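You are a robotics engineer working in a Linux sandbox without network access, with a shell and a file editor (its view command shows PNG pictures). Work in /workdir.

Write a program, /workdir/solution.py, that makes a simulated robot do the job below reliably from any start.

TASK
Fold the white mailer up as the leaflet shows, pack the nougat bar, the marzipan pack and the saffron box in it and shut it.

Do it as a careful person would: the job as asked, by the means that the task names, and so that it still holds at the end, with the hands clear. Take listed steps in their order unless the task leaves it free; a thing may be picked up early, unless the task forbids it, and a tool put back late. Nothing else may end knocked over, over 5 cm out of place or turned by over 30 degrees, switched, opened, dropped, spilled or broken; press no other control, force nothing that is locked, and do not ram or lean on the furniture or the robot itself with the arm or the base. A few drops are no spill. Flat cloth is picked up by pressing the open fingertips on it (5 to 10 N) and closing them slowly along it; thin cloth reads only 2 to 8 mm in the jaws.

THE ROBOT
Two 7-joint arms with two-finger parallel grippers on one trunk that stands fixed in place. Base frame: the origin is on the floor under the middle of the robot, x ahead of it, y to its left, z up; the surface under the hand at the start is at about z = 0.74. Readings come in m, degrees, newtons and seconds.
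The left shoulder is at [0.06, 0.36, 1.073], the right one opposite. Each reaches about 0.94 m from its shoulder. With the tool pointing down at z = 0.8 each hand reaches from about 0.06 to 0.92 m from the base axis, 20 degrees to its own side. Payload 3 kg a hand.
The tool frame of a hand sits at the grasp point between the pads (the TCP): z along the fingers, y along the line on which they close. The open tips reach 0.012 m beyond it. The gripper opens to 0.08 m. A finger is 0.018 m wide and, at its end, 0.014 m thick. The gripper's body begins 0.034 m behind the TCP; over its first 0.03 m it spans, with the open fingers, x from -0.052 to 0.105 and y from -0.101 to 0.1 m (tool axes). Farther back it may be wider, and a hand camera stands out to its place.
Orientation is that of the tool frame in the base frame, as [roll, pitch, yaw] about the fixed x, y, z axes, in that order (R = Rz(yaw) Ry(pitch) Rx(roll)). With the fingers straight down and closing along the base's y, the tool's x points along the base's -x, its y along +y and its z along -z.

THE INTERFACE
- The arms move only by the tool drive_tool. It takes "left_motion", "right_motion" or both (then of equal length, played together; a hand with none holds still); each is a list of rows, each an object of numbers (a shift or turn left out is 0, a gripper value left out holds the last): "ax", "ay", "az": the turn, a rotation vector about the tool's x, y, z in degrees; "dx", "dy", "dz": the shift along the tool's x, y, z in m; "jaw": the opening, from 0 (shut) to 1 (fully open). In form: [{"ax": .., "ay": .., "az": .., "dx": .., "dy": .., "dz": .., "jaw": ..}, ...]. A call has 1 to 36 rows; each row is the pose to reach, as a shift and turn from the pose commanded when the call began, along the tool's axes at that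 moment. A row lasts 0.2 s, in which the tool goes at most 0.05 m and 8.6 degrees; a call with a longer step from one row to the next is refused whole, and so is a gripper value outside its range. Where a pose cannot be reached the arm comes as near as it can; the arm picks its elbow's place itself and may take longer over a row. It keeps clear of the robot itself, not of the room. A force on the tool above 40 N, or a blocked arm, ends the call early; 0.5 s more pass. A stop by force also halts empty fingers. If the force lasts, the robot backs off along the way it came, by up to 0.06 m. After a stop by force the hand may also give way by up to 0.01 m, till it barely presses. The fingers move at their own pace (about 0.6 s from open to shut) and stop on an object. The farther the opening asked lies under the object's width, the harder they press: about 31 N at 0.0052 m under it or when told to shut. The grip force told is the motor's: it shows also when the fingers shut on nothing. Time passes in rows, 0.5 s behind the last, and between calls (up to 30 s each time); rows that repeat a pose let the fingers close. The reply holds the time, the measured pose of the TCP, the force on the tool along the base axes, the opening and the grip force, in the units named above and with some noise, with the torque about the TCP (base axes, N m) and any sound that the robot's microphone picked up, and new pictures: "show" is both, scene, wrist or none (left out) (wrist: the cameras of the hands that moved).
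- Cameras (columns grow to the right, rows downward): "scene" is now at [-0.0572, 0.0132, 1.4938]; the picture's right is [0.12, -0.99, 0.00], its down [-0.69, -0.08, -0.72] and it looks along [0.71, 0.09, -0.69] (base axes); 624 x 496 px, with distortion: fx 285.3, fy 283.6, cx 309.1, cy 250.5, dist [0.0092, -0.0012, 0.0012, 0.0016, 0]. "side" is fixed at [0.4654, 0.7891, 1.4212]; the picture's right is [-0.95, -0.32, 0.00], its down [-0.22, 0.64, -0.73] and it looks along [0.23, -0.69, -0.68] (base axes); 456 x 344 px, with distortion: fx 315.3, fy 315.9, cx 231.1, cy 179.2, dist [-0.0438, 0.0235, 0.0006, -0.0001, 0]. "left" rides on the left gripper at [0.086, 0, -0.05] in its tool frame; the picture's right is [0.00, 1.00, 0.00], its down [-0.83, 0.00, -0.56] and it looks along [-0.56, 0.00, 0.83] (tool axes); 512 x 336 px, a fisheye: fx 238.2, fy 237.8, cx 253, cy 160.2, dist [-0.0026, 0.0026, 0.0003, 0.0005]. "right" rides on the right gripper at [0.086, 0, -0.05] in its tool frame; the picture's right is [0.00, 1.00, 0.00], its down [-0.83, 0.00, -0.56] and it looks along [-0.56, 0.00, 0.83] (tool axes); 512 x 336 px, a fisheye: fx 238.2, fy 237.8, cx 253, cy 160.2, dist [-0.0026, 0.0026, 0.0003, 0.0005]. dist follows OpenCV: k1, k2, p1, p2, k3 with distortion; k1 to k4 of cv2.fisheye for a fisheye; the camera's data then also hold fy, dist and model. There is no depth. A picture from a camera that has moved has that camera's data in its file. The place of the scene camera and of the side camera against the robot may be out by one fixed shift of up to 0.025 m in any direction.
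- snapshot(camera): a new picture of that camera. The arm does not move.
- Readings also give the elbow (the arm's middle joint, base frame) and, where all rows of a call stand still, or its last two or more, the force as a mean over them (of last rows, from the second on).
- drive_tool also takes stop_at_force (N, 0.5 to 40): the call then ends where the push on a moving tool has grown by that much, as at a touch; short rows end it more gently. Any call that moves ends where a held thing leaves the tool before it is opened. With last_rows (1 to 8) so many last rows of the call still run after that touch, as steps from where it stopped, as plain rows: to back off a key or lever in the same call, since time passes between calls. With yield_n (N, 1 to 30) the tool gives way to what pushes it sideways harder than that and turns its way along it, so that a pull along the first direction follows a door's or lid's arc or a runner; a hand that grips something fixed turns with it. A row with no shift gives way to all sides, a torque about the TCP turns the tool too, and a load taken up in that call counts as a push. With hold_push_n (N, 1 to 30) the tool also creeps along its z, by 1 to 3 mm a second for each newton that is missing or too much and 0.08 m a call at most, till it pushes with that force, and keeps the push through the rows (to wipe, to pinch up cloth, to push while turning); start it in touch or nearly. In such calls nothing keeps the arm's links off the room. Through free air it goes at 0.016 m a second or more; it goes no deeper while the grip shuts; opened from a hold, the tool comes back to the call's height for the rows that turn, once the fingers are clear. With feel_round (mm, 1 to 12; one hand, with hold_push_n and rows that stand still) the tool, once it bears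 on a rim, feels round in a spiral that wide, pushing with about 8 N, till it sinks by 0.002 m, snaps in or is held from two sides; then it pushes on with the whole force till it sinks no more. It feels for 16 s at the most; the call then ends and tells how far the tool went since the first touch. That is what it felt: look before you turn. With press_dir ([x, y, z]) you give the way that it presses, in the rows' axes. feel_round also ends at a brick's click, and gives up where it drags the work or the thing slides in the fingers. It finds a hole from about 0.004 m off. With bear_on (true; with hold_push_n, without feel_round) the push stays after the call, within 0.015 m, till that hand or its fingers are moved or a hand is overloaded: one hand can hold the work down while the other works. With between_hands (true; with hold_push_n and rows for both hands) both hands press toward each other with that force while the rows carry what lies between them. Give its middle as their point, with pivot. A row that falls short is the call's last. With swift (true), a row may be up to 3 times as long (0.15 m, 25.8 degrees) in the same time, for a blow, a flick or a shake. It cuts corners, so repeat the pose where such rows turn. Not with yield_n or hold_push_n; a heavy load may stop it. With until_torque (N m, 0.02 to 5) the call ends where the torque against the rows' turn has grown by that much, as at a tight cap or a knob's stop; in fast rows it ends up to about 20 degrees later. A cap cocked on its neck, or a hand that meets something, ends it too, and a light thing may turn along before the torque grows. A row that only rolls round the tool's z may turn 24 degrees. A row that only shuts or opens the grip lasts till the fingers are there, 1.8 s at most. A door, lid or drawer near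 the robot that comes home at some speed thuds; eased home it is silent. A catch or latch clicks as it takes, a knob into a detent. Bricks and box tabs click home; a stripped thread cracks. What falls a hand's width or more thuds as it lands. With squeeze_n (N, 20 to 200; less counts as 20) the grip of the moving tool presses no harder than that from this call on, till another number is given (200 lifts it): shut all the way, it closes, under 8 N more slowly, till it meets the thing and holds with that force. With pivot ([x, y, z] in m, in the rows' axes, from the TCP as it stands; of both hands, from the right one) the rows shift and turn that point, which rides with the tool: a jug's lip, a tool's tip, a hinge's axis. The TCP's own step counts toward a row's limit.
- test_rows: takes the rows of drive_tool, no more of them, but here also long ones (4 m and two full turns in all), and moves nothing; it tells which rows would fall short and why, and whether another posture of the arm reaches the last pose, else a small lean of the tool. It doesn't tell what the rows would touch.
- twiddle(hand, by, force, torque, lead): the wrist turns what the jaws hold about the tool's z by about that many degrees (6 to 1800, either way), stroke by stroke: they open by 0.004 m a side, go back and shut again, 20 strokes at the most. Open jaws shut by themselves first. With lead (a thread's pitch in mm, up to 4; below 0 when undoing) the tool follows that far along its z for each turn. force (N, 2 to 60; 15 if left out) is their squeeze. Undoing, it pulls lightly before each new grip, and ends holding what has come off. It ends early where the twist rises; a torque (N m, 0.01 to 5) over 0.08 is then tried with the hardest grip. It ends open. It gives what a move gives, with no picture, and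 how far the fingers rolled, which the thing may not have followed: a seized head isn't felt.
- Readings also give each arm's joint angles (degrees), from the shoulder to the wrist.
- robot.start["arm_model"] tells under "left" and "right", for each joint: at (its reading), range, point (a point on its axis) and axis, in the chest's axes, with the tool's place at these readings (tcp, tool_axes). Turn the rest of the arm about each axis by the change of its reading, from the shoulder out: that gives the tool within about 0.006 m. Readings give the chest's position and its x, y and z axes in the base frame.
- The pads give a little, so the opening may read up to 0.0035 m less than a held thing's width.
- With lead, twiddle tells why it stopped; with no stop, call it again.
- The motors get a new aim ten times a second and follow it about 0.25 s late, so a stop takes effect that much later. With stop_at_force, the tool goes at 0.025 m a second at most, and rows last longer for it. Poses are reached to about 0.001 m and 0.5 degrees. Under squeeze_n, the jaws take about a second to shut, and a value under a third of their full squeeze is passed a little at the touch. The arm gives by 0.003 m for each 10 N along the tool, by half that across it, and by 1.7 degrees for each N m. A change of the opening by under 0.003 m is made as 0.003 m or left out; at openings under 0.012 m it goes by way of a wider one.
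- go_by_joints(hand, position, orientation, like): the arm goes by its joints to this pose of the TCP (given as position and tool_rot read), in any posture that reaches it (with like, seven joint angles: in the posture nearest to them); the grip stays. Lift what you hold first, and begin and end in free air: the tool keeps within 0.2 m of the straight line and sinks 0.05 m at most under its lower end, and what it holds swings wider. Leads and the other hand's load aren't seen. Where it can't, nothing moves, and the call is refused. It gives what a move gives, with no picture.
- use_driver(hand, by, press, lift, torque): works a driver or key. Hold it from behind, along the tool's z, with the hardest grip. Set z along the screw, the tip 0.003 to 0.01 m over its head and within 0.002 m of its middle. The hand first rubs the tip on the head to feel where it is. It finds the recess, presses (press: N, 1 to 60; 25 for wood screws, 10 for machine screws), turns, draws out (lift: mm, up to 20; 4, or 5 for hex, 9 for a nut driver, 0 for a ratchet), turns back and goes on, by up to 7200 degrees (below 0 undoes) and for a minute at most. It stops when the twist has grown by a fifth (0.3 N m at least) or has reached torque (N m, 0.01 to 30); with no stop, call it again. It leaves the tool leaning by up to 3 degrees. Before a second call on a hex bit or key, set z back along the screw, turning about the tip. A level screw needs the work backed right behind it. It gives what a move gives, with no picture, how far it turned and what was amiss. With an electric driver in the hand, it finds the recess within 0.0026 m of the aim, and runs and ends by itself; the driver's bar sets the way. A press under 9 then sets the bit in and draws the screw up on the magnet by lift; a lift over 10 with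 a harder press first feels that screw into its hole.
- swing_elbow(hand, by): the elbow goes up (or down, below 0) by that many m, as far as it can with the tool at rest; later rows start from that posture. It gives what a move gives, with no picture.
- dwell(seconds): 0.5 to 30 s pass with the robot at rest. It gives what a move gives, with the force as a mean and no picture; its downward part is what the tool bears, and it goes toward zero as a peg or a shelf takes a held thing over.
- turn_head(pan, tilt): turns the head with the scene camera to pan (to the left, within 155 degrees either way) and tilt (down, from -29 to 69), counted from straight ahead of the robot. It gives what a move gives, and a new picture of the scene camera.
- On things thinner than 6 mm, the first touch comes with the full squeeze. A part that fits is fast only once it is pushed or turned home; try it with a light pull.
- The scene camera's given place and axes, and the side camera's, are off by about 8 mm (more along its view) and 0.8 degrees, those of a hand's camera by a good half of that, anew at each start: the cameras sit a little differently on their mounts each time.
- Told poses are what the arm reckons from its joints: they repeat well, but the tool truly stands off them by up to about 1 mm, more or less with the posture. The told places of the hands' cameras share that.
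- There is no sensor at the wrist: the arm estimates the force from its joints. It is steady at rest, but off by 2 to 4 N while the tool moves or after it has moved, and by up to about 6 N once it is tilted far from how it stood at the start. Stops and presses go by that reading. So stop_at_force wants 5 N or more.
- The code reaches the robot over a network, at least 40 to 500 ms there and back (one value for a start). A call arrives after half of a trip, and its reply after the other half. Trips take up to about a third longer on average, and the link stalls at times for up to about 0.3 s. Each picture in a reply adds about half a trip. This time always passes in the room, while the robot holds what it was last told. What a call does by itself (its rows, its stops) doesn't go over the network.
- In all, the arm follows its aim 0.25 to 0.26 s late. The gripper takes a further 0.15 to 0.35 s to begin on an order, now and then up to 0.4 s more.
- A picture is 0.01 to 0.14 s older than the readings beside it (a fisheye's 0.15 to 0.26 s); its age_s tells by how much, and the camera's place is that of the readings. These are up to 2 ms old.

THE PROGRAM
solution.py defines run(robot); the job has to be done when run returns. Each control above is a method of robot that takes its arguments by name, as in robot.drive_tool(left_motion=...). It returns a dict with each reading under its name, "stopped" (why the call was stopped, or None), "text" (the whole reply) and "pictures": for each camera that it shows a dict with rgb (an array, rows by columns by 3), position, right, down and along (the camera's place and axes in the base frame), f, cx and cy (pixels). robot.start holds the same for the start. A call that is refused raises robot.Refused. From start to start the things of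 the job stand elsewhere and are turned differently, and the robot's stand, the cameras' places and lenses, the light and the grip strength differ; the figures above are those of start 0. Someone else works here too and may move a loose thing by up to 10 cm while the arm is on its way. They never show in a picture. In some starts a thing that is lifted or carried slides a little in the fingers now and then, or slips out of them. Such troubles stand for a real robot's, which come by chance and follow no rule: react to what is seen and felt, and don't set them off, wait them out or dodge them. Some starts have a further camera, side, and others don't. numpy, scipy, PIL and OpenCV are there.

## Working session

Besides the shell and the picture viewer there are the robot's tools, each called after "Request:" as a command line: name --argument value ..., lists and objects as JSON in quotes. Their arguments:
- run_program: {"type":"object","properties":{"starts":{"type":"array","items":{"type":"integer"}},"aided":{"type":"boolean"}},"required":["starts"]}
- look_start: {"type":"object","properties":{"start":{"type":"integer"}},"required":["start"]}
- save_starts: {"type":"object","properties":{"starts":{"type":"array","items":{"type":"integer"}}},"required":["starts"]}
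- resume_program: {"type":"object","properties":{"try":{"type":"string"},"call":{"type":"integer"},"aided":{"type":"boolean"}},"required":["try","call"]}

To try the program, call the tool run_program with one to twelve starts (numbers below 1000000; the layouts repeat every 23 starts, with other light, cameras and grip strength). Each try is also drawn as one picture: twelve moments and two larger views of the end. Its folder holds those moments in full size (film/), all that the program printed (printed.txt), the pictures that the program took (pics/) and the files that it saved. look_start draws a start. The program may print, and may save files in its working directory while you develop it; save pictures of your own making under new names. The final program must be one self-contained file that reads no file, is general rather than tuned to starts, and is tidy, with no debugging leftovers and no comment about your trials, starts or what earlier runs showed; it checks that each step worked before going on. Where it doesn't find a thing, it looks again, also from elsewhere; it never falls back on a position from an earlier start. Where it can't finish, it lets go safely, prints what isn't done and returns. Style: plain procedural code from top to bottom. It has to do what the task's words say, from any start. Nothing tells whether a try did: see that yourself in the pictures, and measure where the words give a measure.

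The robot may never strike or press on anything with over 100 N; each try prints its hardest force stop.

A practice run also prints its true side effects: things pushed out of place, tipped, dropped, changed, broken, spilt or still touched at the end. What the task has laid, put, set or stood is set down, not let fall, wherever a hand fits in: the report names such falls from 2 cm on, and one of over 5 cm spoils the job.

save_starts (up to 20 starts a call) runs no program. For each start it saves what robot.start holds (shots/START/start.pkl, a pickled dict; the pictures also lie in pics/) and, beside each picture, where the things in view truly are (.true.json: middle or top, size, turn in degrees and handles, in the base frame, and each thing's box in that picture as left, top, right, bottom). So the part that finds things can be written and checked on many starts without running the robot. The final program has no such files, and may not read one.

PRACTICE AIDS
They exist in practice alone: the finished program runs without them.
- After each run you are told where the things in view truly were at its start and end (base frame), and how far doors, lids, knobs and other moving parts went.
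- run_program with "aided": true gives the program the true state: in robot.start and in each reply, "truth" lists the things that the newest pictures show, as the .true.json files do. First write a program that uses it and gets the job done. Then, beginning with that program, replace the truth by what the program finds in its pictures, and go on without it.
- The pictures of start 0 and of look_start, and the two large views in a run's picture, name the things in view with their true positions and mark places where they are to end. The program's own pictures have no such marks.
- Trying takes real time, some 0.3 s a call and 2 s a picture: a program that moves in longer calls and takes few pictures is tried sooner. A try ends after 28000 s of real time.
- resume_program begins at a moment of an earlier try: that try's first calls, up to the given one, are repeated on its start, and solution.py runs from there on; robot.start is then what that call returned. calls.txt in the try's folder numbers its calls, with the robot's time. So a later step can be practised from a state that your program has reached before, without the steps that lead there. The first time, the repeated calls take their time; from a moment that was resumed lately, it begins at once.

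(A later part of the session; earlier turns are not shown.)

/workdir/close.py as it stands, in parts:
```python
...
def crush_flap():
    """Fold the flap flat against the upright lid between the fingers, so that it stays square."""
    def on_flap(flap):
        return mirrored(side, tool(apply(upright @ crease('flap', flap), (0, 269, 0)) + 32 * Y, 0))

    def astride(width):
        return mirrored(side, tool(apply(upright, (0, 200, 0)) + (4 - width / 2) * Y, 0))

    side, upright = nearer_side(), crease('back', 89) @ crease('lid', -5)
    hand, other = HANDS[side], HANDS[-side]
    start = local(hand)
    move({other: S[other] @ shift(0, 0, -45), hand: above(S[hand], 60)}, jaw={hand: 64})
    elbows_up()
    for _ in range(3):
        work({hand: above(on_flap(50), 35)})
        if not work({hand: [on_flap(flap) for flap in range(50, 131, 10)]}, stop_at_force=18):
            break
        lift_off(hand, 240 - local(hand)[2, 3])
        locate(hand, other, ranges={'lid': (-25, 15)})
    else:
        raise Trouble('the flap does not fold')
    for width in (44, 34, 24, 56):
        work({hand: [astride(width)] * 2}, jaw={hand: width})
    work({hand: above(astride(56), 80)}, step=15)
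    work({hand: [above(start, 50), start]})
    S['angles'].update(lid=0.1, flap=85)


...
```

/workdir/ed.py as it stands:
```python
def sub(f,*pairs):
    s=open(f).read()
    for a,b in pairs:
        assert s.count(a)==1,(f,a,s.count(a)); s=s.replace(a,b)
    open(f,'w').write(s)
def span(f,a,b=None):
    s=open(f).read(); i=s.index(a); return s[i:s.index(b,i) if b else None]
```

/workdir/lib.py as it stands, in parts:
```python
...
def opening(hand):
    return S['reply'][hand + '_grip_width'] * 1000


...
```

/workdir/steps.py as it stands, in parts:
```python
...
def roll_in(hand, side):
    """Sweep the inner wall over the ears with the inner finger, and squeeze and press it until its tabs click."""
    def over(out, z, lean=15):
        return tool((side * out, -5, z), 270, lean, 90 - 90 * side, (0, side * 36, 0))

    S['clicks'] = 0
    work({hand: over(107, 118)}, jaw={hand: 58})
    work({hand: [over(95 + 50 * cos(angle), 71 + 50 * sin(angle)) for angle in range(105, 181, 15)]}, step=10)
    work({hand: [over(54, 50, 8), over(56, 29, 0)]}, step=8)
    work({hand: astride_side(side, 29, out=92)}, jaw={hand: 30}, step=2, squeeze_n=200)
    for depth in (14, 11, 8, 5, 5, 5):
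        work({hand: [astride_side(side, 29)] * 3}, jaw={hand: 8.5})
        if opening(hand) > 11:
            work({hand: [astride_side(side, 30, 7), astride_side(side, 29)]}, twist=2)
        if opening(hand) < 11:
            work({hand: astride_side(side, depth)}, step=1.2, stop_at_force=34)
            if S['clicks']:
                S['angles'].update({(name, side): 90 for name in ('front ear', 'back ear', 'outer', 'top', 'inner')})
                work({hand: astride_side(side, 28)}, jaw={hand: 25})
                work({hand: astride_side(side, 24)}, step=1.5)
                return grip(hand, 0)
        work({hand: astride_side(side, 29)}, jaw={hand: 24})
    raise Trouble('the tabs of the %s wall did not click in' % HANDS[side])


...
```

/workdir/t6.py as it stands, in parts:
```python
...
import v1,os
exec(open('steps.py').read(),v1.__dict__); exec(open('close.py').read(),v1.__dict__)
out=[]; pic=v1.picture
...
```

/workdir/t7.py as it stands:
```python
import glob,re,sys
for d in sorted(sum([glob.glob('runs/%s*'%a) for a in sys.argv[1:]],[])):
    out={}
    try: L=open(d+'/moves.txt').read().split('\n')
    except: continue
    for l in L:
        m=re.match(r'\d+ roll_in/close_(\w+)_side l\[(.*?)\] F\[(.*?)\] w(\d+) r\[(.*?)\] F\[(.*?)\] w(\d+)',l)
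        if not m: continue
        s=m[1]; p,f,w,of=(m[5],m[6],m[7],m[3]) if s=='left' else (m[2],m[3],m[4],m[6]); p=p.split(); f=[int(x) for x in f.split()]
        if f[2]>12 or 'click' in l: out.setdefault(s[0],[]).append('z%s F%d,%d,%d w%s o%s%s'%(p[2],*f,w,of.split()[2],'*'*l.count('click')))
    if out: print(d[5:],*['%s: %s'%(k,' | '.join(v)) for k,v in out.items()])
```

```bash
cd /workdir && grep -E "^[0-9]+ +\. " runs/113_start52/log.txt | cut -c1-200; grep roll_in runs/113_start52/moves.txt | sed 's/\] \[.*\]//' | cut -c1-170 | tail -9; echo; grep -E "^[0-9]+ +\. " runs/09*/log.txt runs/08*/log.txt | grep -E "lT=[0-9]+ lI" | tail -12 | cut -c1-220
```

```text
112   . l[ 45  80 211] F[0 1 0] w3 r[-142   -5  109] F[-1 -1  1] w58 box [ 2 -2  2] [1 0 0] | FW=85 L=-16 TF=3 lO=86 lT=4 lI=4
115   . l[ 45  80 211] F[ 0  0 -3] w3 r[-80  -5  62] F[-1 -2  5] w58 box [ 3 -3  1] [1 0 0] | FW=85 L=-15 TF=3 lT=68 lI=28
118   . l[ 44  80 211] F[-1  1 -2] w3 r[-92  -4  29] F[ 2 -1  3] w58 box [ 1 -3  2] [ 1  0 -1] | FW=85 L=-15 TF=3 lT=78 lI=70
121   . l[ 44  80 211] F[-2  0 -1] w3 r[-91  -4  29] F[ 2 -1  2] w30 box [-2 -4  2] [ 1  1 -1] | FW=85 L=-15 TF=3 lT=78 lI=83
124   . l[ 44  80 211] F[-1  0 -1] w3 r[-95  -5  29] F[1 0 2] w10 box [ 0 -3  2] [1 1 0] | FW=85 L=-15 TF=3 lT=69 lI=111
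127   . l[ 44  80 210] F[-1  0 -5] w3 r[-94  -3  26] F[ 0 -8 25] w10 box [ 1 -3  1] [ 0  0 -1] | FW=85 L=-13 TF=2 lT=70 lI=110
130   . l[ 44  80 211] F[0 0 0] w3 r[-94  -5  28] F[ 2 -1  0] w24 box [ 1 -3  2] [ 2  0 -1] | FW=85 L=-16 TF=3 lT=67 lI=103
133   . l[ 44  80 211] F[ 0  1 -1] w3 r[-94  -5  29] F[ 1 -1  0] w9 box [ 0 -3  2] [1 0 0] | FW=85 L=-15 TF=3 lT=68 lI=112
136   . l[ 44  80 210] F[-2  0 -5] w3 r[-94  -2  26] F[-3 -8 29] w9 box [ 1 -2  1] [0 0 0] | FW=85 L=-12 TF=2 lT=73 lI=107
139   . l[ 44  80 211] F[ 0  0 -1] w3 r[-95  -5  29] F[ 0 -1  0] w24 box [ 1 -2  1] [1 0 0] | FW=85 L=-14 TF=2 lT=76 lI=103
142   . l[ 44  80 211] F[-1  0 -1] w3 r[-95  -5  29] F[ 1 -1  0] w10 box [ 1 -2  2] [ 1  0 -1] | FW=85 L=-14 TF=2 lT=76 lI=104
145   . l[ 44  80 210] F[-2  0 -5] w3 r[-94  -2  24] F[-3 -9 32] w10 box [ 2 -1  1] [ 0  0 -1] | FW=88 L=-12
148   . l[ 45  80 211] F[ 0  1 -2] w3 r[-95  -5  27] F[ 1 -1 -1] w25 box [ 1 -2  1] [1 0 0] | FW=88 L=-14 TF=2
151   . l[ 44  80 210] F[-1  0 -3] w3 r[-95  -4  25] F[ 0 -1  2] w25 box [ 1 -2  1] [ 1  0 -1] | FW=88 L=-14 TF=2
154   . l[ 44  80 210] F[-1 -1 -3] w3 r[-94  -4  25] F[1 0 3] w10 box [ 1 -2  1] [ 1  0 -1] | FW=88 L=-14 TF=2
128 roll_in/close_left_side l[ 44  80 211] F[0 0 0] w3 r[-94  -5  28] F[ 2 -1  0] w24 [  8  23  11 103   7  64  -2 
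131 roll_in/close_left_side l[ 44  80 211] F[ 0  1 -1] w3 r[-94  -5  29] F[ 1 -1  0] w9 [  8  23  11 103   7  65  -1 
134 roll_in/close_left_side l[ 44  80 210] F[-2  0 -5] w3 r[-94  -2  26] F[-3 -8 29] w9 [  8  23  11 103   7  64  -1 
137 roll_in/close_left_side l[ 44  80 211] F[ 0  0 -1] w3 r[-95  -5  29] F[ 0 -1  0] w24 [  8  23  11 103   7  64  -1 
140 roll_in/close_left_side l[ 44  80 211] F[-1  0 -1] w3 r[-95  -5  29] F[ 1 -1  0] w10 [  8  23  11 103   7  64  -2 
143 roll_in/close_left_side l[ 44  80 210] F[-2  0 -5] w3 r[-94  -2  24] F[-3 -9 32] w10 [  8  23  11 103   7  64  -2  heard: click, click
146 roll_in/close_left_side l[ 45  80 211] F[ 0  1 -2] w3 r[-95  -5  27] F[ 1 -1 -1] w25 [  8  23  11 103   7  64  -1 
149 roll_in/close_left_side l[ 44  80 210] F[-1  0 -3] w3 r[-95  -4  25] F[ 0 -1  2] w25 [  8  23  11 103   7  64  -2 
152 grip/roll_in l[ 44  80 210] F[-1 -1 -3] w3 r[-94  -4  25] F[1 0 3] w10 [  8  23  11 103   7  64  -2 

runs/094_start3/log.txt:380   . l[  1 -32  67] F[0 1 2] w0 r[197   8 183] F[1 3 0] w40 box [0 0 0] [0 0 1] | FW=89 L=91 TF=88 lT=81 lI=98 lW=89 rT=70 rW=92
runs/094_start3/log.txt:383   . l[  2 -32 160] F[-2  1 -4] w0 r[197   8 183] F[1 2 0] w40 box [0 0 0] [0 0 1] | FW=89 L=91 TF=88 lT=81 lI=98 lW=89 rT=70
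runs/094_start3/log.txt:386   . l[-39 -68 200] F[-1  2 -1] w0 r[197   9 183] F[2 4 1] w40 box [0 0 0] [0 0 1] | FW=89 L=91 TF=88 lT=81 lI=98 lW=89 rT=70
runs/095_start3/log.txt:231   . l[-292   72  270] F[-3  1 -3] w24 r[-34   4 100] F[3 0 1] w49 box [-1  0  0] [0 0 0] | FW=89 L=-57 lT=81 lI=98 rT=70 rI=109 mar[-32   3 105]
runs/095_start3/log.txt:238   . l[-290   72  270] F[-2  0 -3] w24 r[-32   4  83] F[1 1 1] w49 box [1 0 0] [0 0 0] | FW=89 L=-57 lT=81 lI=98 rT=70 rI=109 mar[-32   3  88]
runs/095_start3/log.txt:241   . l[-290   72  270] F[-2  0 -3] w24 r[-32   3  61] F[-1  2  2] w49 box [1 0 0] [0 0 0] | FW=89 L=-57 lT=81 lI=98 rT=70 rI=109 mar[-32   3  66]
runs/095_start3/log.txt:244   . l[-290   72  270] F[-2  0 -3] w24 r[-32   3  40] F[1 1 1] w49 box [1 0 0] [0 0 0] | FW=89 L=-57 lT=81 lI=98 rT=70 rI=109 mar[-32   3  46]
runs/095_start3/log.txt:247   . l[-290   72  270] F[-2  0 -3] w24 r[-33   3  22] F[1 0 3] w49 box [0 1 3] [-3  0  0] | FW=89 L=-57 lT=81 lI=98 rT=70 rI=109 mar[-32   2  27]
runs/095_start3/log.txt:250   . l[-290   72  270] F[-2  0 -3] w24 r[-32   3  22] F[0 0 2] w57 box [0 4 0] [ 0  0 -1] | FW=89 L=-57 lT=81 lI=98 rT=69 rI=109 mar[-32  -3  12]
runs/095_start3/log.txt:253   . l[-290   72  270] F[-1  1 -3] w24 r[  1 -45 160] F[0 0 0] w57 box [0 4 0] [ 0  0 -1] | FW=89 L=-57 TF=52 lT=81 lI=98 rT=69 rI=109 mar[-32  -3  12]
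runs/096_start2/log.txt:132   . l[281  11 280] F[ 1  0 -1] w30 r[-91   2  24] F[-1  1  1] w24 box [ 5 -2  0] [0 0 0] | FW=88 L=-56 TF=52 lT=84 lI=95
runs/096_start8/log.txt:141   . l[293   9 280] F[-2  1 -1] w30 r[-95   0  24] F[-1  0  6] w24 box [-1 -2  0] [0 0 0] | FW=88 L=-56 TF=52 lT=82 lI=97
```

```bash
cd /workdir && cp steps.py steps_keep.py && python3 - <<'E'
from ed import sub
sub('steps.py',("jaw={hand: 8.5})","jaw={hand: 10.5})"),("if opening(hand) > 11:","if opening(hand) > 12:"),("if opening(hand) < 11:","if opening(hand) < 12:"))
E
./mk "last='close_left_side',verbose=('roll_in',)" 112_start52 close_left_side; cp steps.py steps_105.py; cp steps_keep.py steps.py
```

```text
112_start52 call 91
```

Request:
resume_program --try "112_start52" --call 91 --aided true

```text
start 52: the program ran to its end; ended at 264 s after 59 calls; force stops 0; side effects: parcel left side is still touched; parcel left inner is still touched; picture: runs/114_start52/film.png
truly, at the start (base frame, m): white mailer middle [0.555, 0.249, 0.741], turned -98.0 degrees; nougat bar middle [0.699, -0.276, 0.754], turned -156.0 degrees; white mailer inside top [0.559, 0.249, 0.743], turned -98.0 degrees; marzipan pack middle [0.664, -0.198, 0.755], turned -156.0 degrees; saffron box middle [0.629, -0.12, 0.754], turned -156.0 degrees; white mailer back wall middle [0.644, 0.237, 0.741], turned to -0.0 degrees (shut 90.0, open 0.0); white mailer right outer wall middle [0.538, 0.118, 0.741], turned to -0.0 degrees (shut 90.0, open 0.0); white mailer right back ear middle [0.627, 0.118, 0.741], turned to 0.0 degrees (shut 90.0, open 0.0); white mailer front wall middle [0.466, 0.261, 0.741], turned to 0.0 degrees (shut 90.0, open 0.0); goods tray middle [0.664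, -0.198, 0.746], turned -156.0 degrees; white mailer right wall top middle [0.533, 0.082, 0.741], turned to 0.0 degrees (shut 90.0, open 0.0); white mailer right front ear middle [0.451, 0.142, 0.741], turned to -0.0 degrees (shut 90.0, open 0.0); white mailer lid middle [0.732, 0.226, 0.741], turned to -0.0 degrees (shut 90.0, open 0.0); white mailer left back ear middle [0.659, 0.356, 0.741], turned to 0.0 degrees (shut 90.0, open 0.0); white mailer left outer wall middle [0.572, 0.38, 0.741], turned to -0.0 degrees (shut 90.0, open 0.0); white mailer right lid wing middle [0.717, 0.115, 0.741], turned to 0.0 degrees (shut 90.0, open 0.0)
truly, at the end (base frame, m): white mailer middle [0.565, 0.072, 0.742], turned -15.0 degrees; nougat bar middle [0.699, -0.276, 0.754], turned -156.0 degrees; marzipan pack middle [0.664, -0.198, 0.755], turned -156.0 degrees; saffron box middle [0.629, -0.12, 0.754], turned -156.0 degrees; white mailer left inner wall middle [0.477, 0.097, 0.776], turned to 89.9 degrees (shut 90.0, open 0.0); white mailer left outer wall middle [0.471, 0.098, 0.775], turned to 89.8 degrees (shut 90.0, open 0.0); white mailer left back ear middle [0.482, 0.127, 0.773], turned to 89.5 degrees (shut 90.0, open 0.0); white mailer left wall top middle [0.474, 0.097, 0.809], turned to 90.6 degrees (shut 90.0, open 0.0); white mailer left front ear middle [0.465, 0.066, 0.775], turned to 89.5 degrees (shut 90.0, open 0.0); white mailer back wall middle [0.58, 0.126, 0.775], turned to 90.9 degrees (shut 90.0, open 0.0); white mailer front wall middle [0.55, 0.017, 0.775], turned to 88.1 degrees (shut 90.0, open 0.0); white mailer left lid wing middle [0.484, 0.198, 0.841], turned to 1.2 degrees (shut 90.0, open 0.0); white mailer lid middle [0.592, 0.168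, 0.841], turned to -55.0 degrees (shut 90.0, open 0.0); white mailer tuck flap middle [0.604, 0.212, 0.903], turned to 51.8 degrees (shut 90.0, open 0.0); white mailer right back ear middle [0.696, 0.094, 0.774], turned to 0.7 degrees (shut 90.0, open 0.0); white mailer right front ear middle [0.663, -0.021, 0.773], turned to -15.1 degrees (shut 90.0, open 0.0)
truly, parts that move: white mailer back wall turns from 90 (shut) to 0 (open) degrees: -0 at the start, -0 to 91.1 on the way, 90.9 at the end; white mailer right outer wall turns from 90 (shut) to 0 (open) degrees: -0 at the start, -0 to 1.6 on the way, 0.6 at the end; white mailer right back ear turns from 90 (shut) to 0 (open) degrees: 0 at the start, 0 to 0.7 on the way, 0.7 at the end; white mailer front wall turns from 90 (shut) to 0 (open) degrees: 0 at the start, 0 to 90.2 on the way, 88.1 at the end; white mailer right wall top turns from 90 (shut) to 0 (open) degrees: 0 at the start, 0 to 0.8 on the way, 0.7 at the end; white mailer right front ear turns from 90 (shut) to 0 (open) degrees: -0 at the start, -15.1 to -0 on the way, -15.1 at the end; white mailer lid turns from 90 (shut) to 0 (open) degrees: -0 at the start, -88.1 to -0 on the way, -55 at the end; white mailer left back ear turns from 90 (shut) to 0 (open) degrees: 0 at the start, 0 to 89.9 on the way, 89.5 at the end
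```

```bash
cd /workdir && grep -E "^[0-9]+ +\. " runs/114_start52/log.txt | cut -c1-200 | tail -n +4; grep click runs/114_start52/moves.txt | cut -c1-30
```

```text
121   . l[ 45  80 212] F[-2  1 -1] w3 r[-92  -5  29] F[ 2 -1  0] w30 box [-2 -6  3] [ 2  1 -1] | FW=85 L=-15 TF=3 lT=96 lI=65
125   . l[ 46  80 212] F[ 0  1 -1] w3 r[-95  -5  29] F[1 0 0] w10 box [ 0 -5  3] [2 0 0] | FW=85 L=-14 TF=3 lT=79 lI=100
128   . l[ 45  79 210] F[-2 -1 -7] w3 r[-94  -2  24] F[-1 -2 18] w10 box [ 1 -5  1] [ 0  0 -1] | FW=88 L=-11 TF=2
131   . l[ 46  80 212] F[ 1  0 -1] w3 r[-95  -6  28] F[ 0 -1 -1] w25 box [ 1 -5  2] [2 0 0] | FW=88 L=-14 TF=3
134   . l[ 46  80 212] F[ 1  0 -1] w3 r[-95  -5  26] F[ 1 -1  3] w25 box [ 1 -5  2] [1 0 0] | FW=88 L=-14 TF=2
137   . l[ 46  80 211] F[ 0 -1 -2] w3 r[-95  -5  26] F[ 1 -1  3] w9 box [ 0 -5  2] [1 0 0] | FW=88 L=-14 TF=2
126 roll_in/close_left_side l[
```

```bash
cd /workdir && python3 - <<'E'
from ed import sub
sub('steps.py',("for depth in (14, 11, 8, 5, 5, 5):","for width, depth in ((10.5, 14), (10.5, 10), (8.5, 8), (10.5, 5), (8.5, 5), (9.5, 5), (8.5, 5)):"),("jaw={hand: 8.5})","jaw={hand: width})"),("if opening(hand) > 11:","if opening(hand) > 11.8:"),("if opening(hand) < 11:","if opening(hand) < 11.8:"))
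E
./mk
```

```text
(no output)
```

Request:
run_program --starts '[49,54,55,57]' --aided true

```text
start 49: the program ran to its end; ended at 685 s after 303 calls; force stops 0; side effects: none; picture: runs/115_start49/film.png
truly, at the start (base frame, m): white mailer middle [0.572, 0.283, 0.741], turned -124.0 degrees; nougat bar middle [0.518, -0.031, 0.754], turned 44.0 degrees; white mailer inside top [0.575, 0.281, 0.743], turned -124.0 degrees; marzipan pack middle [0.577, -0.092, 0.755], turned 44.0 degrees; saffron box middle [0.637, -0.152, 0.754], turned 44.0 degrees; goods tray middle [0.577, -0.092, 0.746], turned 44.0 degrees; white mailer right inner wall middle [0.458, 0.113, 0.741], turned to 0.0 degrees (shut 90.0, open 0.0); white mailer right wall top middle [0.478, 0.143, 0.741], turned to 0.0 degrees (shut 90.0, open 0.0); white mailer right back ear middle [0.579, 0.134, 0.741], turned to 0.0 degrees (shut 90.0, open 0.0); white mailer right lid wing middle [0.658, 0.091, 0.741], turned to 0.0 degrees (shut 90.0, open 0.0); white mailer back wall middle [0.647, 0.233, 0.741], turned to -0.0 degrees (shut 90.0, open 0.0); white mailer right outer wall middle [0.499, 0.173, 0.741], turned to -0.0 degrees (shut 90.0, open 0.0); white mailer left outer wall middle [0.645, 0.393, 0.741], turned to -0.0 degrees (shut 90.0, open 0.0); white mailer left back ear middle [0.712, 0.334, 0.741], turned to 0.0 degrees (shut 90.0, open 0.0); white mailer front wall middle [0.497, 0.333, 0.741], turned to 0.0 degrees (shut 90.0, open 0.0); white mailer left wall top middle [0.665, 0.424, 0.741], turned to 0.0 degrees (shut 90.0, open 0.0)
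truly, at the end (base frame, m): white mailer middle [0.517, 0.21, 0.741], turned -81.0 degrees; nougat bar middle [0.523, 0.21, 0.769], turned 100.0 degrees; white mailer inside top [0.521, 0.211, 0.743], turned -81.0 degrees; marzipan pack middle [0.515, 0.244, 0.752], turned 9.0 degrees; saffron box middle [0.517, 0.171, 0.751], turned 12.0 degrees; white mailer left wall top middle [0.502, 0.304, 0.809], turned to 90.1 degrees (shut 90.0, open 0.0); white mailer lid middle [0.517, 0.21, 0.806], turned to 91.3 degrees (shut 90.0, open 0.0); white mailer left lid wing middle [0.505, 0.297, 0.781], turned to 89.1 degrees (shut 90.0, open 0.0); white mailer left inner wall middle [0.503, 0.3, 0.776], turned to 89.3 degrees (shut 90.0, open 0.0); white mailer left outer wall middle [0.502, 0.307, 0.775], turned to 89.6 degrees (shut 90.0, open 0.0); white mailer left front ear middle [0.471, 0.299, 0.774], turned to 89.5 degrees (shut 90.0, open 0.0); white mailer left back ear middle [0.533, 0.309, 0.773], turned to 89.5 degrees (shut 90.0, open 0.0); white mailer front wall middle [0.461, 0.201, 0.775], turned to 89.2 degrees (shut 90.0, open 0.0); white mailer tuck flap middle [0.464, 0.202, 0.774], turned to 88.3 degrees (shut 90.0, open 0.0); white mailer back wall middle [0.572, 0.219, 0.775], turned to 91.1 degrees (shut 90.0, open 0.0); white mailer right wall top middle [0.532, 0.116, 0.808], turned to 90.7 degrees (shut 90.0, open 0.0)
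truly, parts that move: white mailer right inner wall turns from 90 (shut) to 0 (open) degrees: 0 at the start, 0 to 105.7 on the way, 88.6 at the end; white mailer right wall top turns from 90 (shut) to 0 (open) degrees: 0 at the start, 0 to 98.2 on the way, 90.7 at the end; white mailer right back ear turns from 90 (shut) to 0 (open) degrees: 0 at the start, 0 to 172 on the way, 89.5 at the end; white mailer right lid wing turns from 90 (shut) to 0 (open) degrees: 0 at the start, 0 to 91.6 on the way, 89.1 at the end; white mailer back wall turns from 90 (shut) to 0 (open) degrees: -0 at the start, -0 to 91.8 on the way, 91.1 at the end; white mailer right outer wall turns from 90 (shut) to 0 (open) degrees: -0 at the start, -0 to 90.4 on the way, 89.6 at the end; white mailer left outer wall turns from 90 (shut) to 0 (open) degrees: -0 at the start, -0 to 90.4 on the way, 89.6 at the end; white mailer left back ear turns from 90 (shut) to 0 (open) degrees: 0 at the start, 0 to 122.2 on the way, 89.5 at the end

start 54: the program ran to its end; ended at 689 s after 365 calls; force stops 0; side effects: none; picture: runs/115_start54/film.png
truly, at the start (base frame, m): white mailer middle [0.541, 0.176, 0.741], turned 0.0 degrees; nougat bar middle [0.647, -0.013, 0.754], turned 1.0 degrees; white mailer inside top [0.542, 0.18, 0.743], turned 0.0 degrees; marzipan pack middle [0.648, -0.098, 0.755], turned 1.0 degrees; saffron box middle [0.65, -0.183, 0.754], turned 1.0 degrees; goods tray middle [0.648, -0.098, 0.746], turned 1.0 degrees; white mailer lid middle [0.543, 0.354, 0.741], turned to -0.0 degrees (shut 90.0, open 0.0); white mailer tuck flap middle [0.543, 0.439, 0.741], turned to -0.0 degrees (shut 90.0, open 0.0); white mailer back wall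 middle [0.542, 0.266, 0.741], turned to -0.0 degrees (shut 90.0, open 0.0); white mailer right lid wing middle [0.655, 0.353, 0.741], turned to 0.0 degrees (shut 90.0, open 0.0); white mailer left lid wing middle [0.431, 0.355, 0.741], turned to 0.0 degrees (shut 90.0, open 0.0); white mailer right back ear middle [0.662, 0.264, 0.741], turned to 0.0 degrees (shut 90.0, open 0.0); white mailer left back ear middle [0.422, 0.265, 0.741], turned to 0.0 degrees (shut 90.0, open 0.0); white mailer front wall middle [0.541, 0.086, 0.741], turned to 0.0 degrees (shut 90.0, open 0.0); white mailer left front ear middle [0.421, 0.088, 0.741], turned to -0.0 degrees (shut 90.0, open 0.0); white mailer right outer wall middle [0.673, 0.175, 0.741], turned to -0.0 degrees (shut 90.0, open 0.0)
truly, at the end (base frame, m): white mailer middle [0.546, 0.175, 0.741], turned -92.0 degrees; nougat bar middle [0.55, 0.173, 0.769], turned 86.0 degrees; white mailer inside top [0.55, 0.175, 0.743], turned -92.0 degrees; marzipan pack middle [0.549, 0.208, 0.752], turned -1.0 degrees; saffron box middle [0.538, 0.134, 0.751], turned -1.0 degrees; white mailer left wall top middle [0.548, 0.271, 0.808], turned to 93.7 degrees (shut 90.0, open 0.0); white mailer lid middle [0.546, 0.175, 0.807], turned to 90.8 degrees (shut 90.0, open 0.0); white mailer left lid wing middle [0.549, 0.263, 0.782], turned to 89.1 degrees (shut 90.0, open 0.0); white mailer left inner wall middle [0.548, 0.267, 0.775], turned to 85.7 degrees (shut 90.0, open 0.0); white mailer left outer wall middle [0.549, 0.274, 0.775], turned to 89.6 degrees (shut 90.0, open 0.0); white mailer left front ear middle [0.517, 0.271, 0.774], turned to 89.5 degrees (shut 90.0, open 0.0); white mailer left back ear middle [0.579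, 0.27, 0.773], turned to 89.5 degrees (shut 90.0, open 0.0); white mailer tuck flap middle [0.492, 0.177, 0.775], turned to 88.9 degrees (shut 90.0, open 0.0); white mailer front wall middle [0.489, 0.177, 0.775], turned to 89.3 degrees (shut 90.0, open 0.0); white mailer back wall middle [0.601, 0.174, 0.775], turned to 91.1 degrees (shut 90.0, open 0.0); white mailer right wall top middle [0.543, 0.08, 0.808], turned to 91.4 degrees (shut 90.0, open 0.0)
truly, parts that move: white mailer lid turns from 90 (shut) to 0 (open) degrees: -0 at the start, -103.4 to 90.8 on the way, 90.8 at the end; white mailer tuck flap turns from 90 (shut) to 0 (open) degrees: -0 at the start, -0 to 151.5 on the way, 88.9 at the end; white mailer back wall turns from 90 (shut) to 0 (open) degrees: -0 at the start, -0 to 91.4 on the way, 91.1 at the end; white mailer right lid wing turns from 90 (shut) to 0 (open) degrees: 0 at the start, -50.6 to 92.2 on the way, 89.1 at the end; white mailer left lid wing turns from 90 (shut) to 0 (open) degrees: 0 at the start, 0 to 90.1 on the way, 89.1 at the end; white mailer right back ear turns from 90 (shut) to 0 (open) degrees: 0 at the start, 0 to 172 on the way, 89.5 at the end; white mailer left back ear turns from 90 (shut) to 0 (open) degrees: 0 at the start, 0 to 120.5 on the way, 89.5 at the end; white mailer front wall turns from 90 (shut) to 0 (open) degrees: 0 at the start, 0 to 152.1 on the way, 89.3 at the end

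start 55: the program ran to its end; ended at 673 s after 312 calls; force stops 0; side effects: none; picture: runs/115_start55/film.png
truly, at the start (base frame, m): white mailer middle [0.608, 0.164, 0.741], turned 40.0 degrees; nougat bar middle [0.639, -0.324, 0.754], turned -153.0 degrees; white mailer inside top [0.605, 0.167, 0.743], turned 40.0 degrees; marzipan pack middle [0.601, -0.248, 0.755], turned -153.0 degrees; saffron box middle [0.562, -0.172, 0.754], turned -153.0 degrees; white mailer left back ear middle [0.459, 0.155, 0.741], turned to 0.0 degrees (shut 90.0, open 0.0); white mailer left outer wall middle [0.506, 0.08, 0.741], turned to -0.0 degrees (shut 90.0, open 0.0); white mailer back wall middle [0.55, 0.233, 0.741], turned to -0.0 degrees (shut 90.0, open 0.0); white mailer left wall top middle [0.478, 0.056, 0.741], turned to 0.0 degrees (shut 90.0, open 0.0); white mailer left lid wing middle [0.408, 0.23, 0.741], turned to 0.0 degrees (shut 90.0, open 0.0); white mailer left inner wall middle [0.45, 0.033, 0.741], turned to 0.0 degrees (shut 90.0, open 0.0); white mailer lid middle [0.493, 0.301, 0.741], turned to -0.0 degrees (shut 90.0, open 0.0); white mailer left front ear middle [0.572, 0.019, 0.741], turned to -0.0 degrees (shut 90.0, open 0.0); white mailer front wall middle [0.665, 0.095, 0.741], turned to 0.0 degrees (shut 90.0, open 0.0); white mailer right back ear middle [0.643, 0.309, 0.741], turned to 0.0 degrees (shut 90.0, open 0.0); white mailer tuck flap middle [0.439, 0.366, 0.741], turned to -0.0 degrees (shut 90.0, open 0.0)
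truly, at the end (base frame, m): white mailer middle [0.57, 0.106, 0.741], turned -94.0 degrees; nougat bar middle [0.575, 0.104, 0.769], turned -94.0 degrees; white mailer inside top [0.574, 0.105, 0.743], turned -94.0 degrees; marzipan pack middle [0.576, 0.14, 0.752], turned 176.0 degrees; saffron box middle [0.562, 0.066, 0.751], turned 174.0 degrees; white mailer right wall top middle [0.563, 0.011, 0.809], turned to 90.4 degrees (shut 90.0, open 0.0); white mailer lid middle [0.57, 0.106, 0.806], turned to 91.3 degrees (shut 90.0, open 0.0); white mailer right lid wing middle [0.565, 0.018, 0.781], turned to 89.1 degrees (shut 90.0, open 0.0); white mailer right inner wall middle [0.563, 0.015, 0.776], turned to 89.0 degrees (shut 90.0, open 0.0); white mailer right outer wall middle [0.563, 0.007, 0.775], turned to 89.6 degrees (shut 90.0, open 0.0); white mailer front wall middle [0.513, 0.11, 0.775], turned to 89.3 degrees (shut 90.0, open 0.0); white mailer tuck flap middle [0.516, 0.109, 0.774], turned to 88.3 degrees (shut 90.0, open 0.0); white mailer back wall middle [0.625, 0.102, 0.775], turned to 91.1 degrees (shut 90.0, open 0.0); white mailer left wall top middle [0.576, 0.201, 0.809], turned to 89.2 degrees (shut 90.0, open 0.0); white mailer left lid wing middle [0.577, 0.193, 0.781], turned to 89.1 degrees (shut 90.0, open 0.0); white mailer left inner wall middle [0.576, 0.197, 0.776], turned to 90.2 degrees (shut 90.0, open 0.0)
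truly, parts that move: white mailer left back ear turns from 90 (shut) to 0 (open) degrees: 0 at the start, 0 to 120.2 on the way, 89.5 at the end; white mailer left outer wall turns from 90 (shut) to 0 (open) degrees: -0 at the start, -0 to 90.4 on the way, 89.6 at the end; white mailer back wall turns from 90 (shut) to 0 (open) degrees: -0 at the start, -0 to 91.8 on the way, 91.1 at the end; white mailer left wall top turns from 90 (shut) to 0 (open) degrees: 0 at the start, 0 to 97.6 on the way, 89.2 at the end; white mailer left lid wing turns from 90 (shut) to 0 (open) degrees: 0 at the start, 0 to 89.1 on the way, 89.1 at the end; white mailer left inner wall turns from 90 (shut) to 0 (open) degrees: 0 at the start, 0 to 109.8 on the way, 90.2 at the end; white mailer lid turns from 90 (shut) to 0 (open) degrees: -0 at the start, -88.1 to 91.3 on the way, 91.3 at the end; white mailer left front ear turns from 90 (shut) to 0 (open) degrees: -0 at the start, -33.5 to 164.1 on the way, 89.5 at the end

start 57: the program ran to its end; ended at 579 s after 296 calls; force stops 0; side effects: none; picture: runs/115_start57/film.png
truly, at the start (base frame, m): white mailer middle [0.582, -0.038, 0.741], turned 39.0 degrees; nougat bar middle [0.558, -0.394, 0.754], turned 138.0 degrees; white mailer inside top [0.58, -0.035, 0.743], turned 39.0 degrees; marzipan pack middle [0.615, -0.331, 0.755], turned 138.0 degrees; saffron box middle [0.673, -0.269, 0.754], turned 138.0 degrees; goods tray middle [0.615, -0.331, 0.746], turned 138.0 degrees; white mailer left front ear middle [0.544, -0.182, 0.741], turned to -0.0 degrees (shut 90.0, open 0.0); white mailer left inner wall middle [0.422, -0.167, 0.741], turned to 0.0 degrees (shut 90.0, open 0.0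); white mailer back wall middle [0.526, 0.032, 0.741], turned to -0.0 degrees (shut 90.0, open 0.0); white mailer right back ear middle [0.62, 0.106, 0.741], turned to 0.0 degrees (shut 90.0, open 0.0); white mailer left wall top middle [0.451, -0.144, 0.741], turned to 0.0 degrees (shut 90.0, open 0.0); white mailer right outer wall middle [0.685, 0.045, 0.741], turned to -0.0 degrees (shut 90.0, open 0.0); white mailer right wall top middle [0.714, 0.068, 0.741], turned to 0.0 degrees (shut 90.0, open 0.0); white mailer right lid wing middle [0.558, 0.171, 0.741], turned to 0.0 degrees (shut 90.0, open 0.0); white mailer lid middle [0.47, 0.101, 0.741], turned to -0.0 degrees (shut 90.0, open 0.0); white mailer left outer wall middle [0.479, -0.121, 0.741], turned to -0.0 degrees (shut 90.0, open 0.0)
truly, at the end (base frame, m): white mailer middle [0.61, 0.018, 0.741], turned -92.0 degrees; nougat bar middle [0.617, 0.018, 0.769], turned -92.0 degrees; white mailer inside top [0.614, 0.018, 0.743], turned -92.0 degrees; marzipan pack middle [0.614, 0.052, 0.752], turned -180.0 degrees; saffron box middle [0.603, -0.022, 0.751], turned 179.0 degrees; white mailer right wall top middle [0.608, -0.077, 0.808], turned to 91.6 degrees (shut 90.0, open 0.0); white mailer lid middle [0.61, 0.018, 0.807], turned to 90.7 degrees (shut 90.0, open 0.0); white mailer right lid wing middle [0.609, -0.069, 0.782], turned to 89.1 degrees (shut 90.0, open 0.0); white mailer right inner wall middle [0.608, -0.073, 0.775], turned to 87.8 degrees (shut 90.0, open 0.0); white mailer right outer wall middle [0.607, -0.08, 0.775], turned to 89.6 degrees (shut 90.0, open 0.0); white mailer right front ear middle [0.576, -0.076, 0.774], turned to 89.5 degrees (shut 90.0, open 0.0); white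 mailer right back ear middle [0.638, -0.078, 0.773], turned to 89.5 degrees (shut 90.0, open 0.0); white mailer tuck flap middle [0.556, 0.02, 0.775], turned to 88.9 degrees (shut 90.0, open 0.0); white mailer front wall middle [0.553, 0.02, 0.775], turned to 89.2 degrees (shut 90.0, open 0.0); white mailer back wall middle [0.666, 0.017, 0.775], turned to 91.1 degrees (shut 90.0, open 0.0); white mailer left wall top middle [0.613, 0.113, 0.809], turned to 89.2 degrees (shut 90.0, open 0.0)
truly, parts that move: white mailer left front ear turns from 90 (shut) to 0 (open) degrees: -0 at the start, -34.9 to 161.2 on the way, 89.5 at the end; white mailer left inner wall turns from 90 (shut) to 0 (open) degrees: 0 at the start, -1.6 to 109.9 on the way, 90.1 at the end; white mailer back wall turns from 90 (shut) to 0 (open) degrees: -0 at the start, -0 to 92.2 on the way, 91.1 at the end; white mailer right back ear turns from 90 (shut) to 0 (open) degrees: 0 at the start, 0 to 172 on the way, 89.5 at the end; white mailer left wall top turns from 90 (shut) to 0 (open) degrees: 0 at the start, -1.9 to 89.8 on the way, 89.2 at the end; white mailer right outer wall turns from 90 (shut) to 0 (open) degrees: -0 at the start, -0 to 90.4 on the way, 89.6 at the end; white mailer right wall top turns from 90 (shut) to 0 (open) degrees: 0 at the start, 0 to 98.3 on the way, 91.6 at the end; white mailer right lid wing turns from 90 (shut) to 0 (open) degrees: 0 at the start, -0.8 to 93 on the way, 89.1 at the end
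```

```bash
cd /workdir; python3 t7.py 115; grep -vE "lay_in|good" runs/115_start54/log.txt | cut -c1-170; awk '{print $2}' runs/115_start54/moves.txt | sed 's#.*/##' | uniq -c | awk '{printf "%s:%s ",$2,$1}' | cut -c1-1500
```

```text
115_start49 l: z25 F-2,-5,30 w9 o-8** r: z28 F-2,0,2 w9 o3**
115_start54 l: z26 F0,-4,24 w11 o-7 | z26 F-4,-9,32 w11 o-5 | z24 F0,-8,32 w10 o-5** r: z25 F2,0,4 w9 o3**
115_start55 l: z25 F-2,-6,32 w9 o-6** r: z24 F-3,-1,3 w10 o0**
115_start57 l: z26 F0,-6,27 w12 o-6 | z24 F-2,2,0 w10 o-2** r: z24 F4,4,28 w11 o-4**
9 survey [541 176] 0 err [-0.2  0.4] -0.0 [ 2.   0.8 -8.8 -0.   0.3 -0. ] [ 4.3  3.1 -3.4  0.1  0.1 -0.3]
9 plan 0 1 -40 [-0.   0.3  1. ]
13 take_blank ok 305/315 was [0 0] -0 err [-0.3 -0.1] 0.0    
30 slide [546 188] -20
37 fold_front ok 257/257 was [  1 -19] 1 err [-0.2  0.4] -0.0 tilt [-10   0] est 10  FW=44 
48 fold_front ok 109/110 was [-3 -5] -0 err [-0.6  0.4] 0.1 tilt [-5  0] est 3  FW=84 
55 fold_front ok 119/119 was [-2  0] -0 err [-1.2 -1. ] -0.2 tilt [-4  0] est 4  FW=88 
64 fold_back ok 203/219 was [-2 -1] -0 err [-1.7  1.4] -0.2   FW=90 rFE=-17(-3) 
74 slide [596 270] -55
79 fold_left_ears ok 143/148 was [-1  1] 0 err [-0.6 -0. ] -0.3   FW=90 
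89 ears_in ok 134/165 was [-1  0] -0 err [0.2 0.3] -0.2   FW=90 lFE=83 lBE=61(+23) 
90 slide [553 126] -5
94 prebend_left ok 123/126 was [0 0] -1 err [-0.2 -0.3] -0.1   FW=89 lBE=61(+24) 
99 take_flap ok 152/169 was [0 0] 0 err [ 2.  -0.8] 0.1   FW=89 BW=49(-3) L=-35(+6) 
127 close_left_side ok 52/57 was [-2 -1] 0 err [3.4 2.1] 0.1   FW=88 L=-13 
133 fold_flap ok 43/48 was [5 2] -0 err [-3.3  4.4] -1.4   FW=88 L=-55 
134 slide [580 234] 100
141 fold_right_ears ok 75/82 was [-3  6] -1 err [-1.   1.2] 0.4   FW=88 L=-55 
144 slide [580 234] 100
148 fold_right_ears ok 93/98 was [-1  0] -0 err [1.3 0.3] 0.1   FW=88 L=-55 
155 ears_in ok 109/131 was [1 1] 0 err [1.  0.8] -0.0   FW=88 rFE=87(-5) rBE=88 
179 slide [558 136] -90
315 pinch_wings ok 181/208 was [-1  1] 0 err [-1.   0.7] -0.3   L=-62 rW=-25(+25) 
325 fold_wings ok 98/103 was [1 1] 2 err [-0.5 -2.4] -0.2   TF=47(+4) lT=94(-4) lI=86(+4) 
338 tuck_wings ok 71/119 was [ 0 -4] -0 err [-4.2 -0.5] -0.1   lT=94(-4) lI=86(+4) 
349 tuck_flap ok 63/64 was [0 2] 0 err [-0.2 -0.9] 0.0   FW=90 L=43 
362 shut_lid ok 97/97 was [ 0 -3] -1 err [0.7 0. ] -0.4   FW=89 L=91 lT=94(-4) lI=86(+4) 
362 END
365 end l[-90 -12 215] F[-2  0  1] w0 r[505  -9 279] F[ 0 -3  0] w40 box [-1  0  0] [0 0 0] | FW=89 L=91 TF=89 lT=94 lI=86 lW=89 mar[-33   2  12] saf[42 -7 11] nou[ 2  4 
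survey:3 take_blank:3 scoop:2 take_blank:8 scoop:2 park:1 scoop:1 play:1 slide:1 let_go:2 fold_front:1 play:2 fold_front:2 play:10 take_hold:1 fold_front:1 take_hold:1 fold_front:1 play:1 fold_back:1 play:4 fold_back:1 play:2 let_go:2 play:1 slide:1 fold_left_ears:1 play:3 fold_left_ears:1 play:4 park:1 slide:1 close_left_side:1 take_flap:1 close_left_side:2 take_flap:1 let_go:2 close_left_side:1 play:1 close_left_side:1 play:1 close_left_side:15 roll_in:1 close_left_side:2 let_go:2 park:1 slide:1 leave_side:4 take_hold:1 fold_right_ears:1 take_hold:1 fold_right_ears:2 play:9 close_right_side:15 roll_in:1 let_go:2 play:1 park:1 slide:2 leave_side:4 play:1 pack_goods:1 search_good:1 pick:2 pack:1 pick:1 pack:1 carry_round_lid:3 lay_in:1 search_good:1 pick:2 pack:1 pick:1 pack:1 carry_round_lid:2 lay_in:1 pack:3 lay_in:1 pack:1 search_good:1 pick:2 pack:1 pick:1 pack:1 carry_round_lid:2 lay_in:1 pack:3 lay_in:1 pack:1 search_good:1 pick:2 pack:1 pick:2 search_good:1 pick:2 pack:1 pick:2 search_good:1 pick:2 pack:1 pick:2 search_good:1 pick:2 pack:1 pick:2 search_good:1 pick:2 pack:1 pick:1 pack:1 carry_round_lid:2 lay_in:2 search_good:1 pick:2 pack:1 pick:1 pack:1 lay_in:2 pack:3 lay_in:1 pack:1 pinch_wings:1 fold_wings:1 pinch_wings:1 play:3 let_go_both:1 fold_wings:1 play:9 tuck_wings:7 shut_lid:1 tuck_flap:7 shut_lid:1 press_lid:1 shut_lid:2 park:1 
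```

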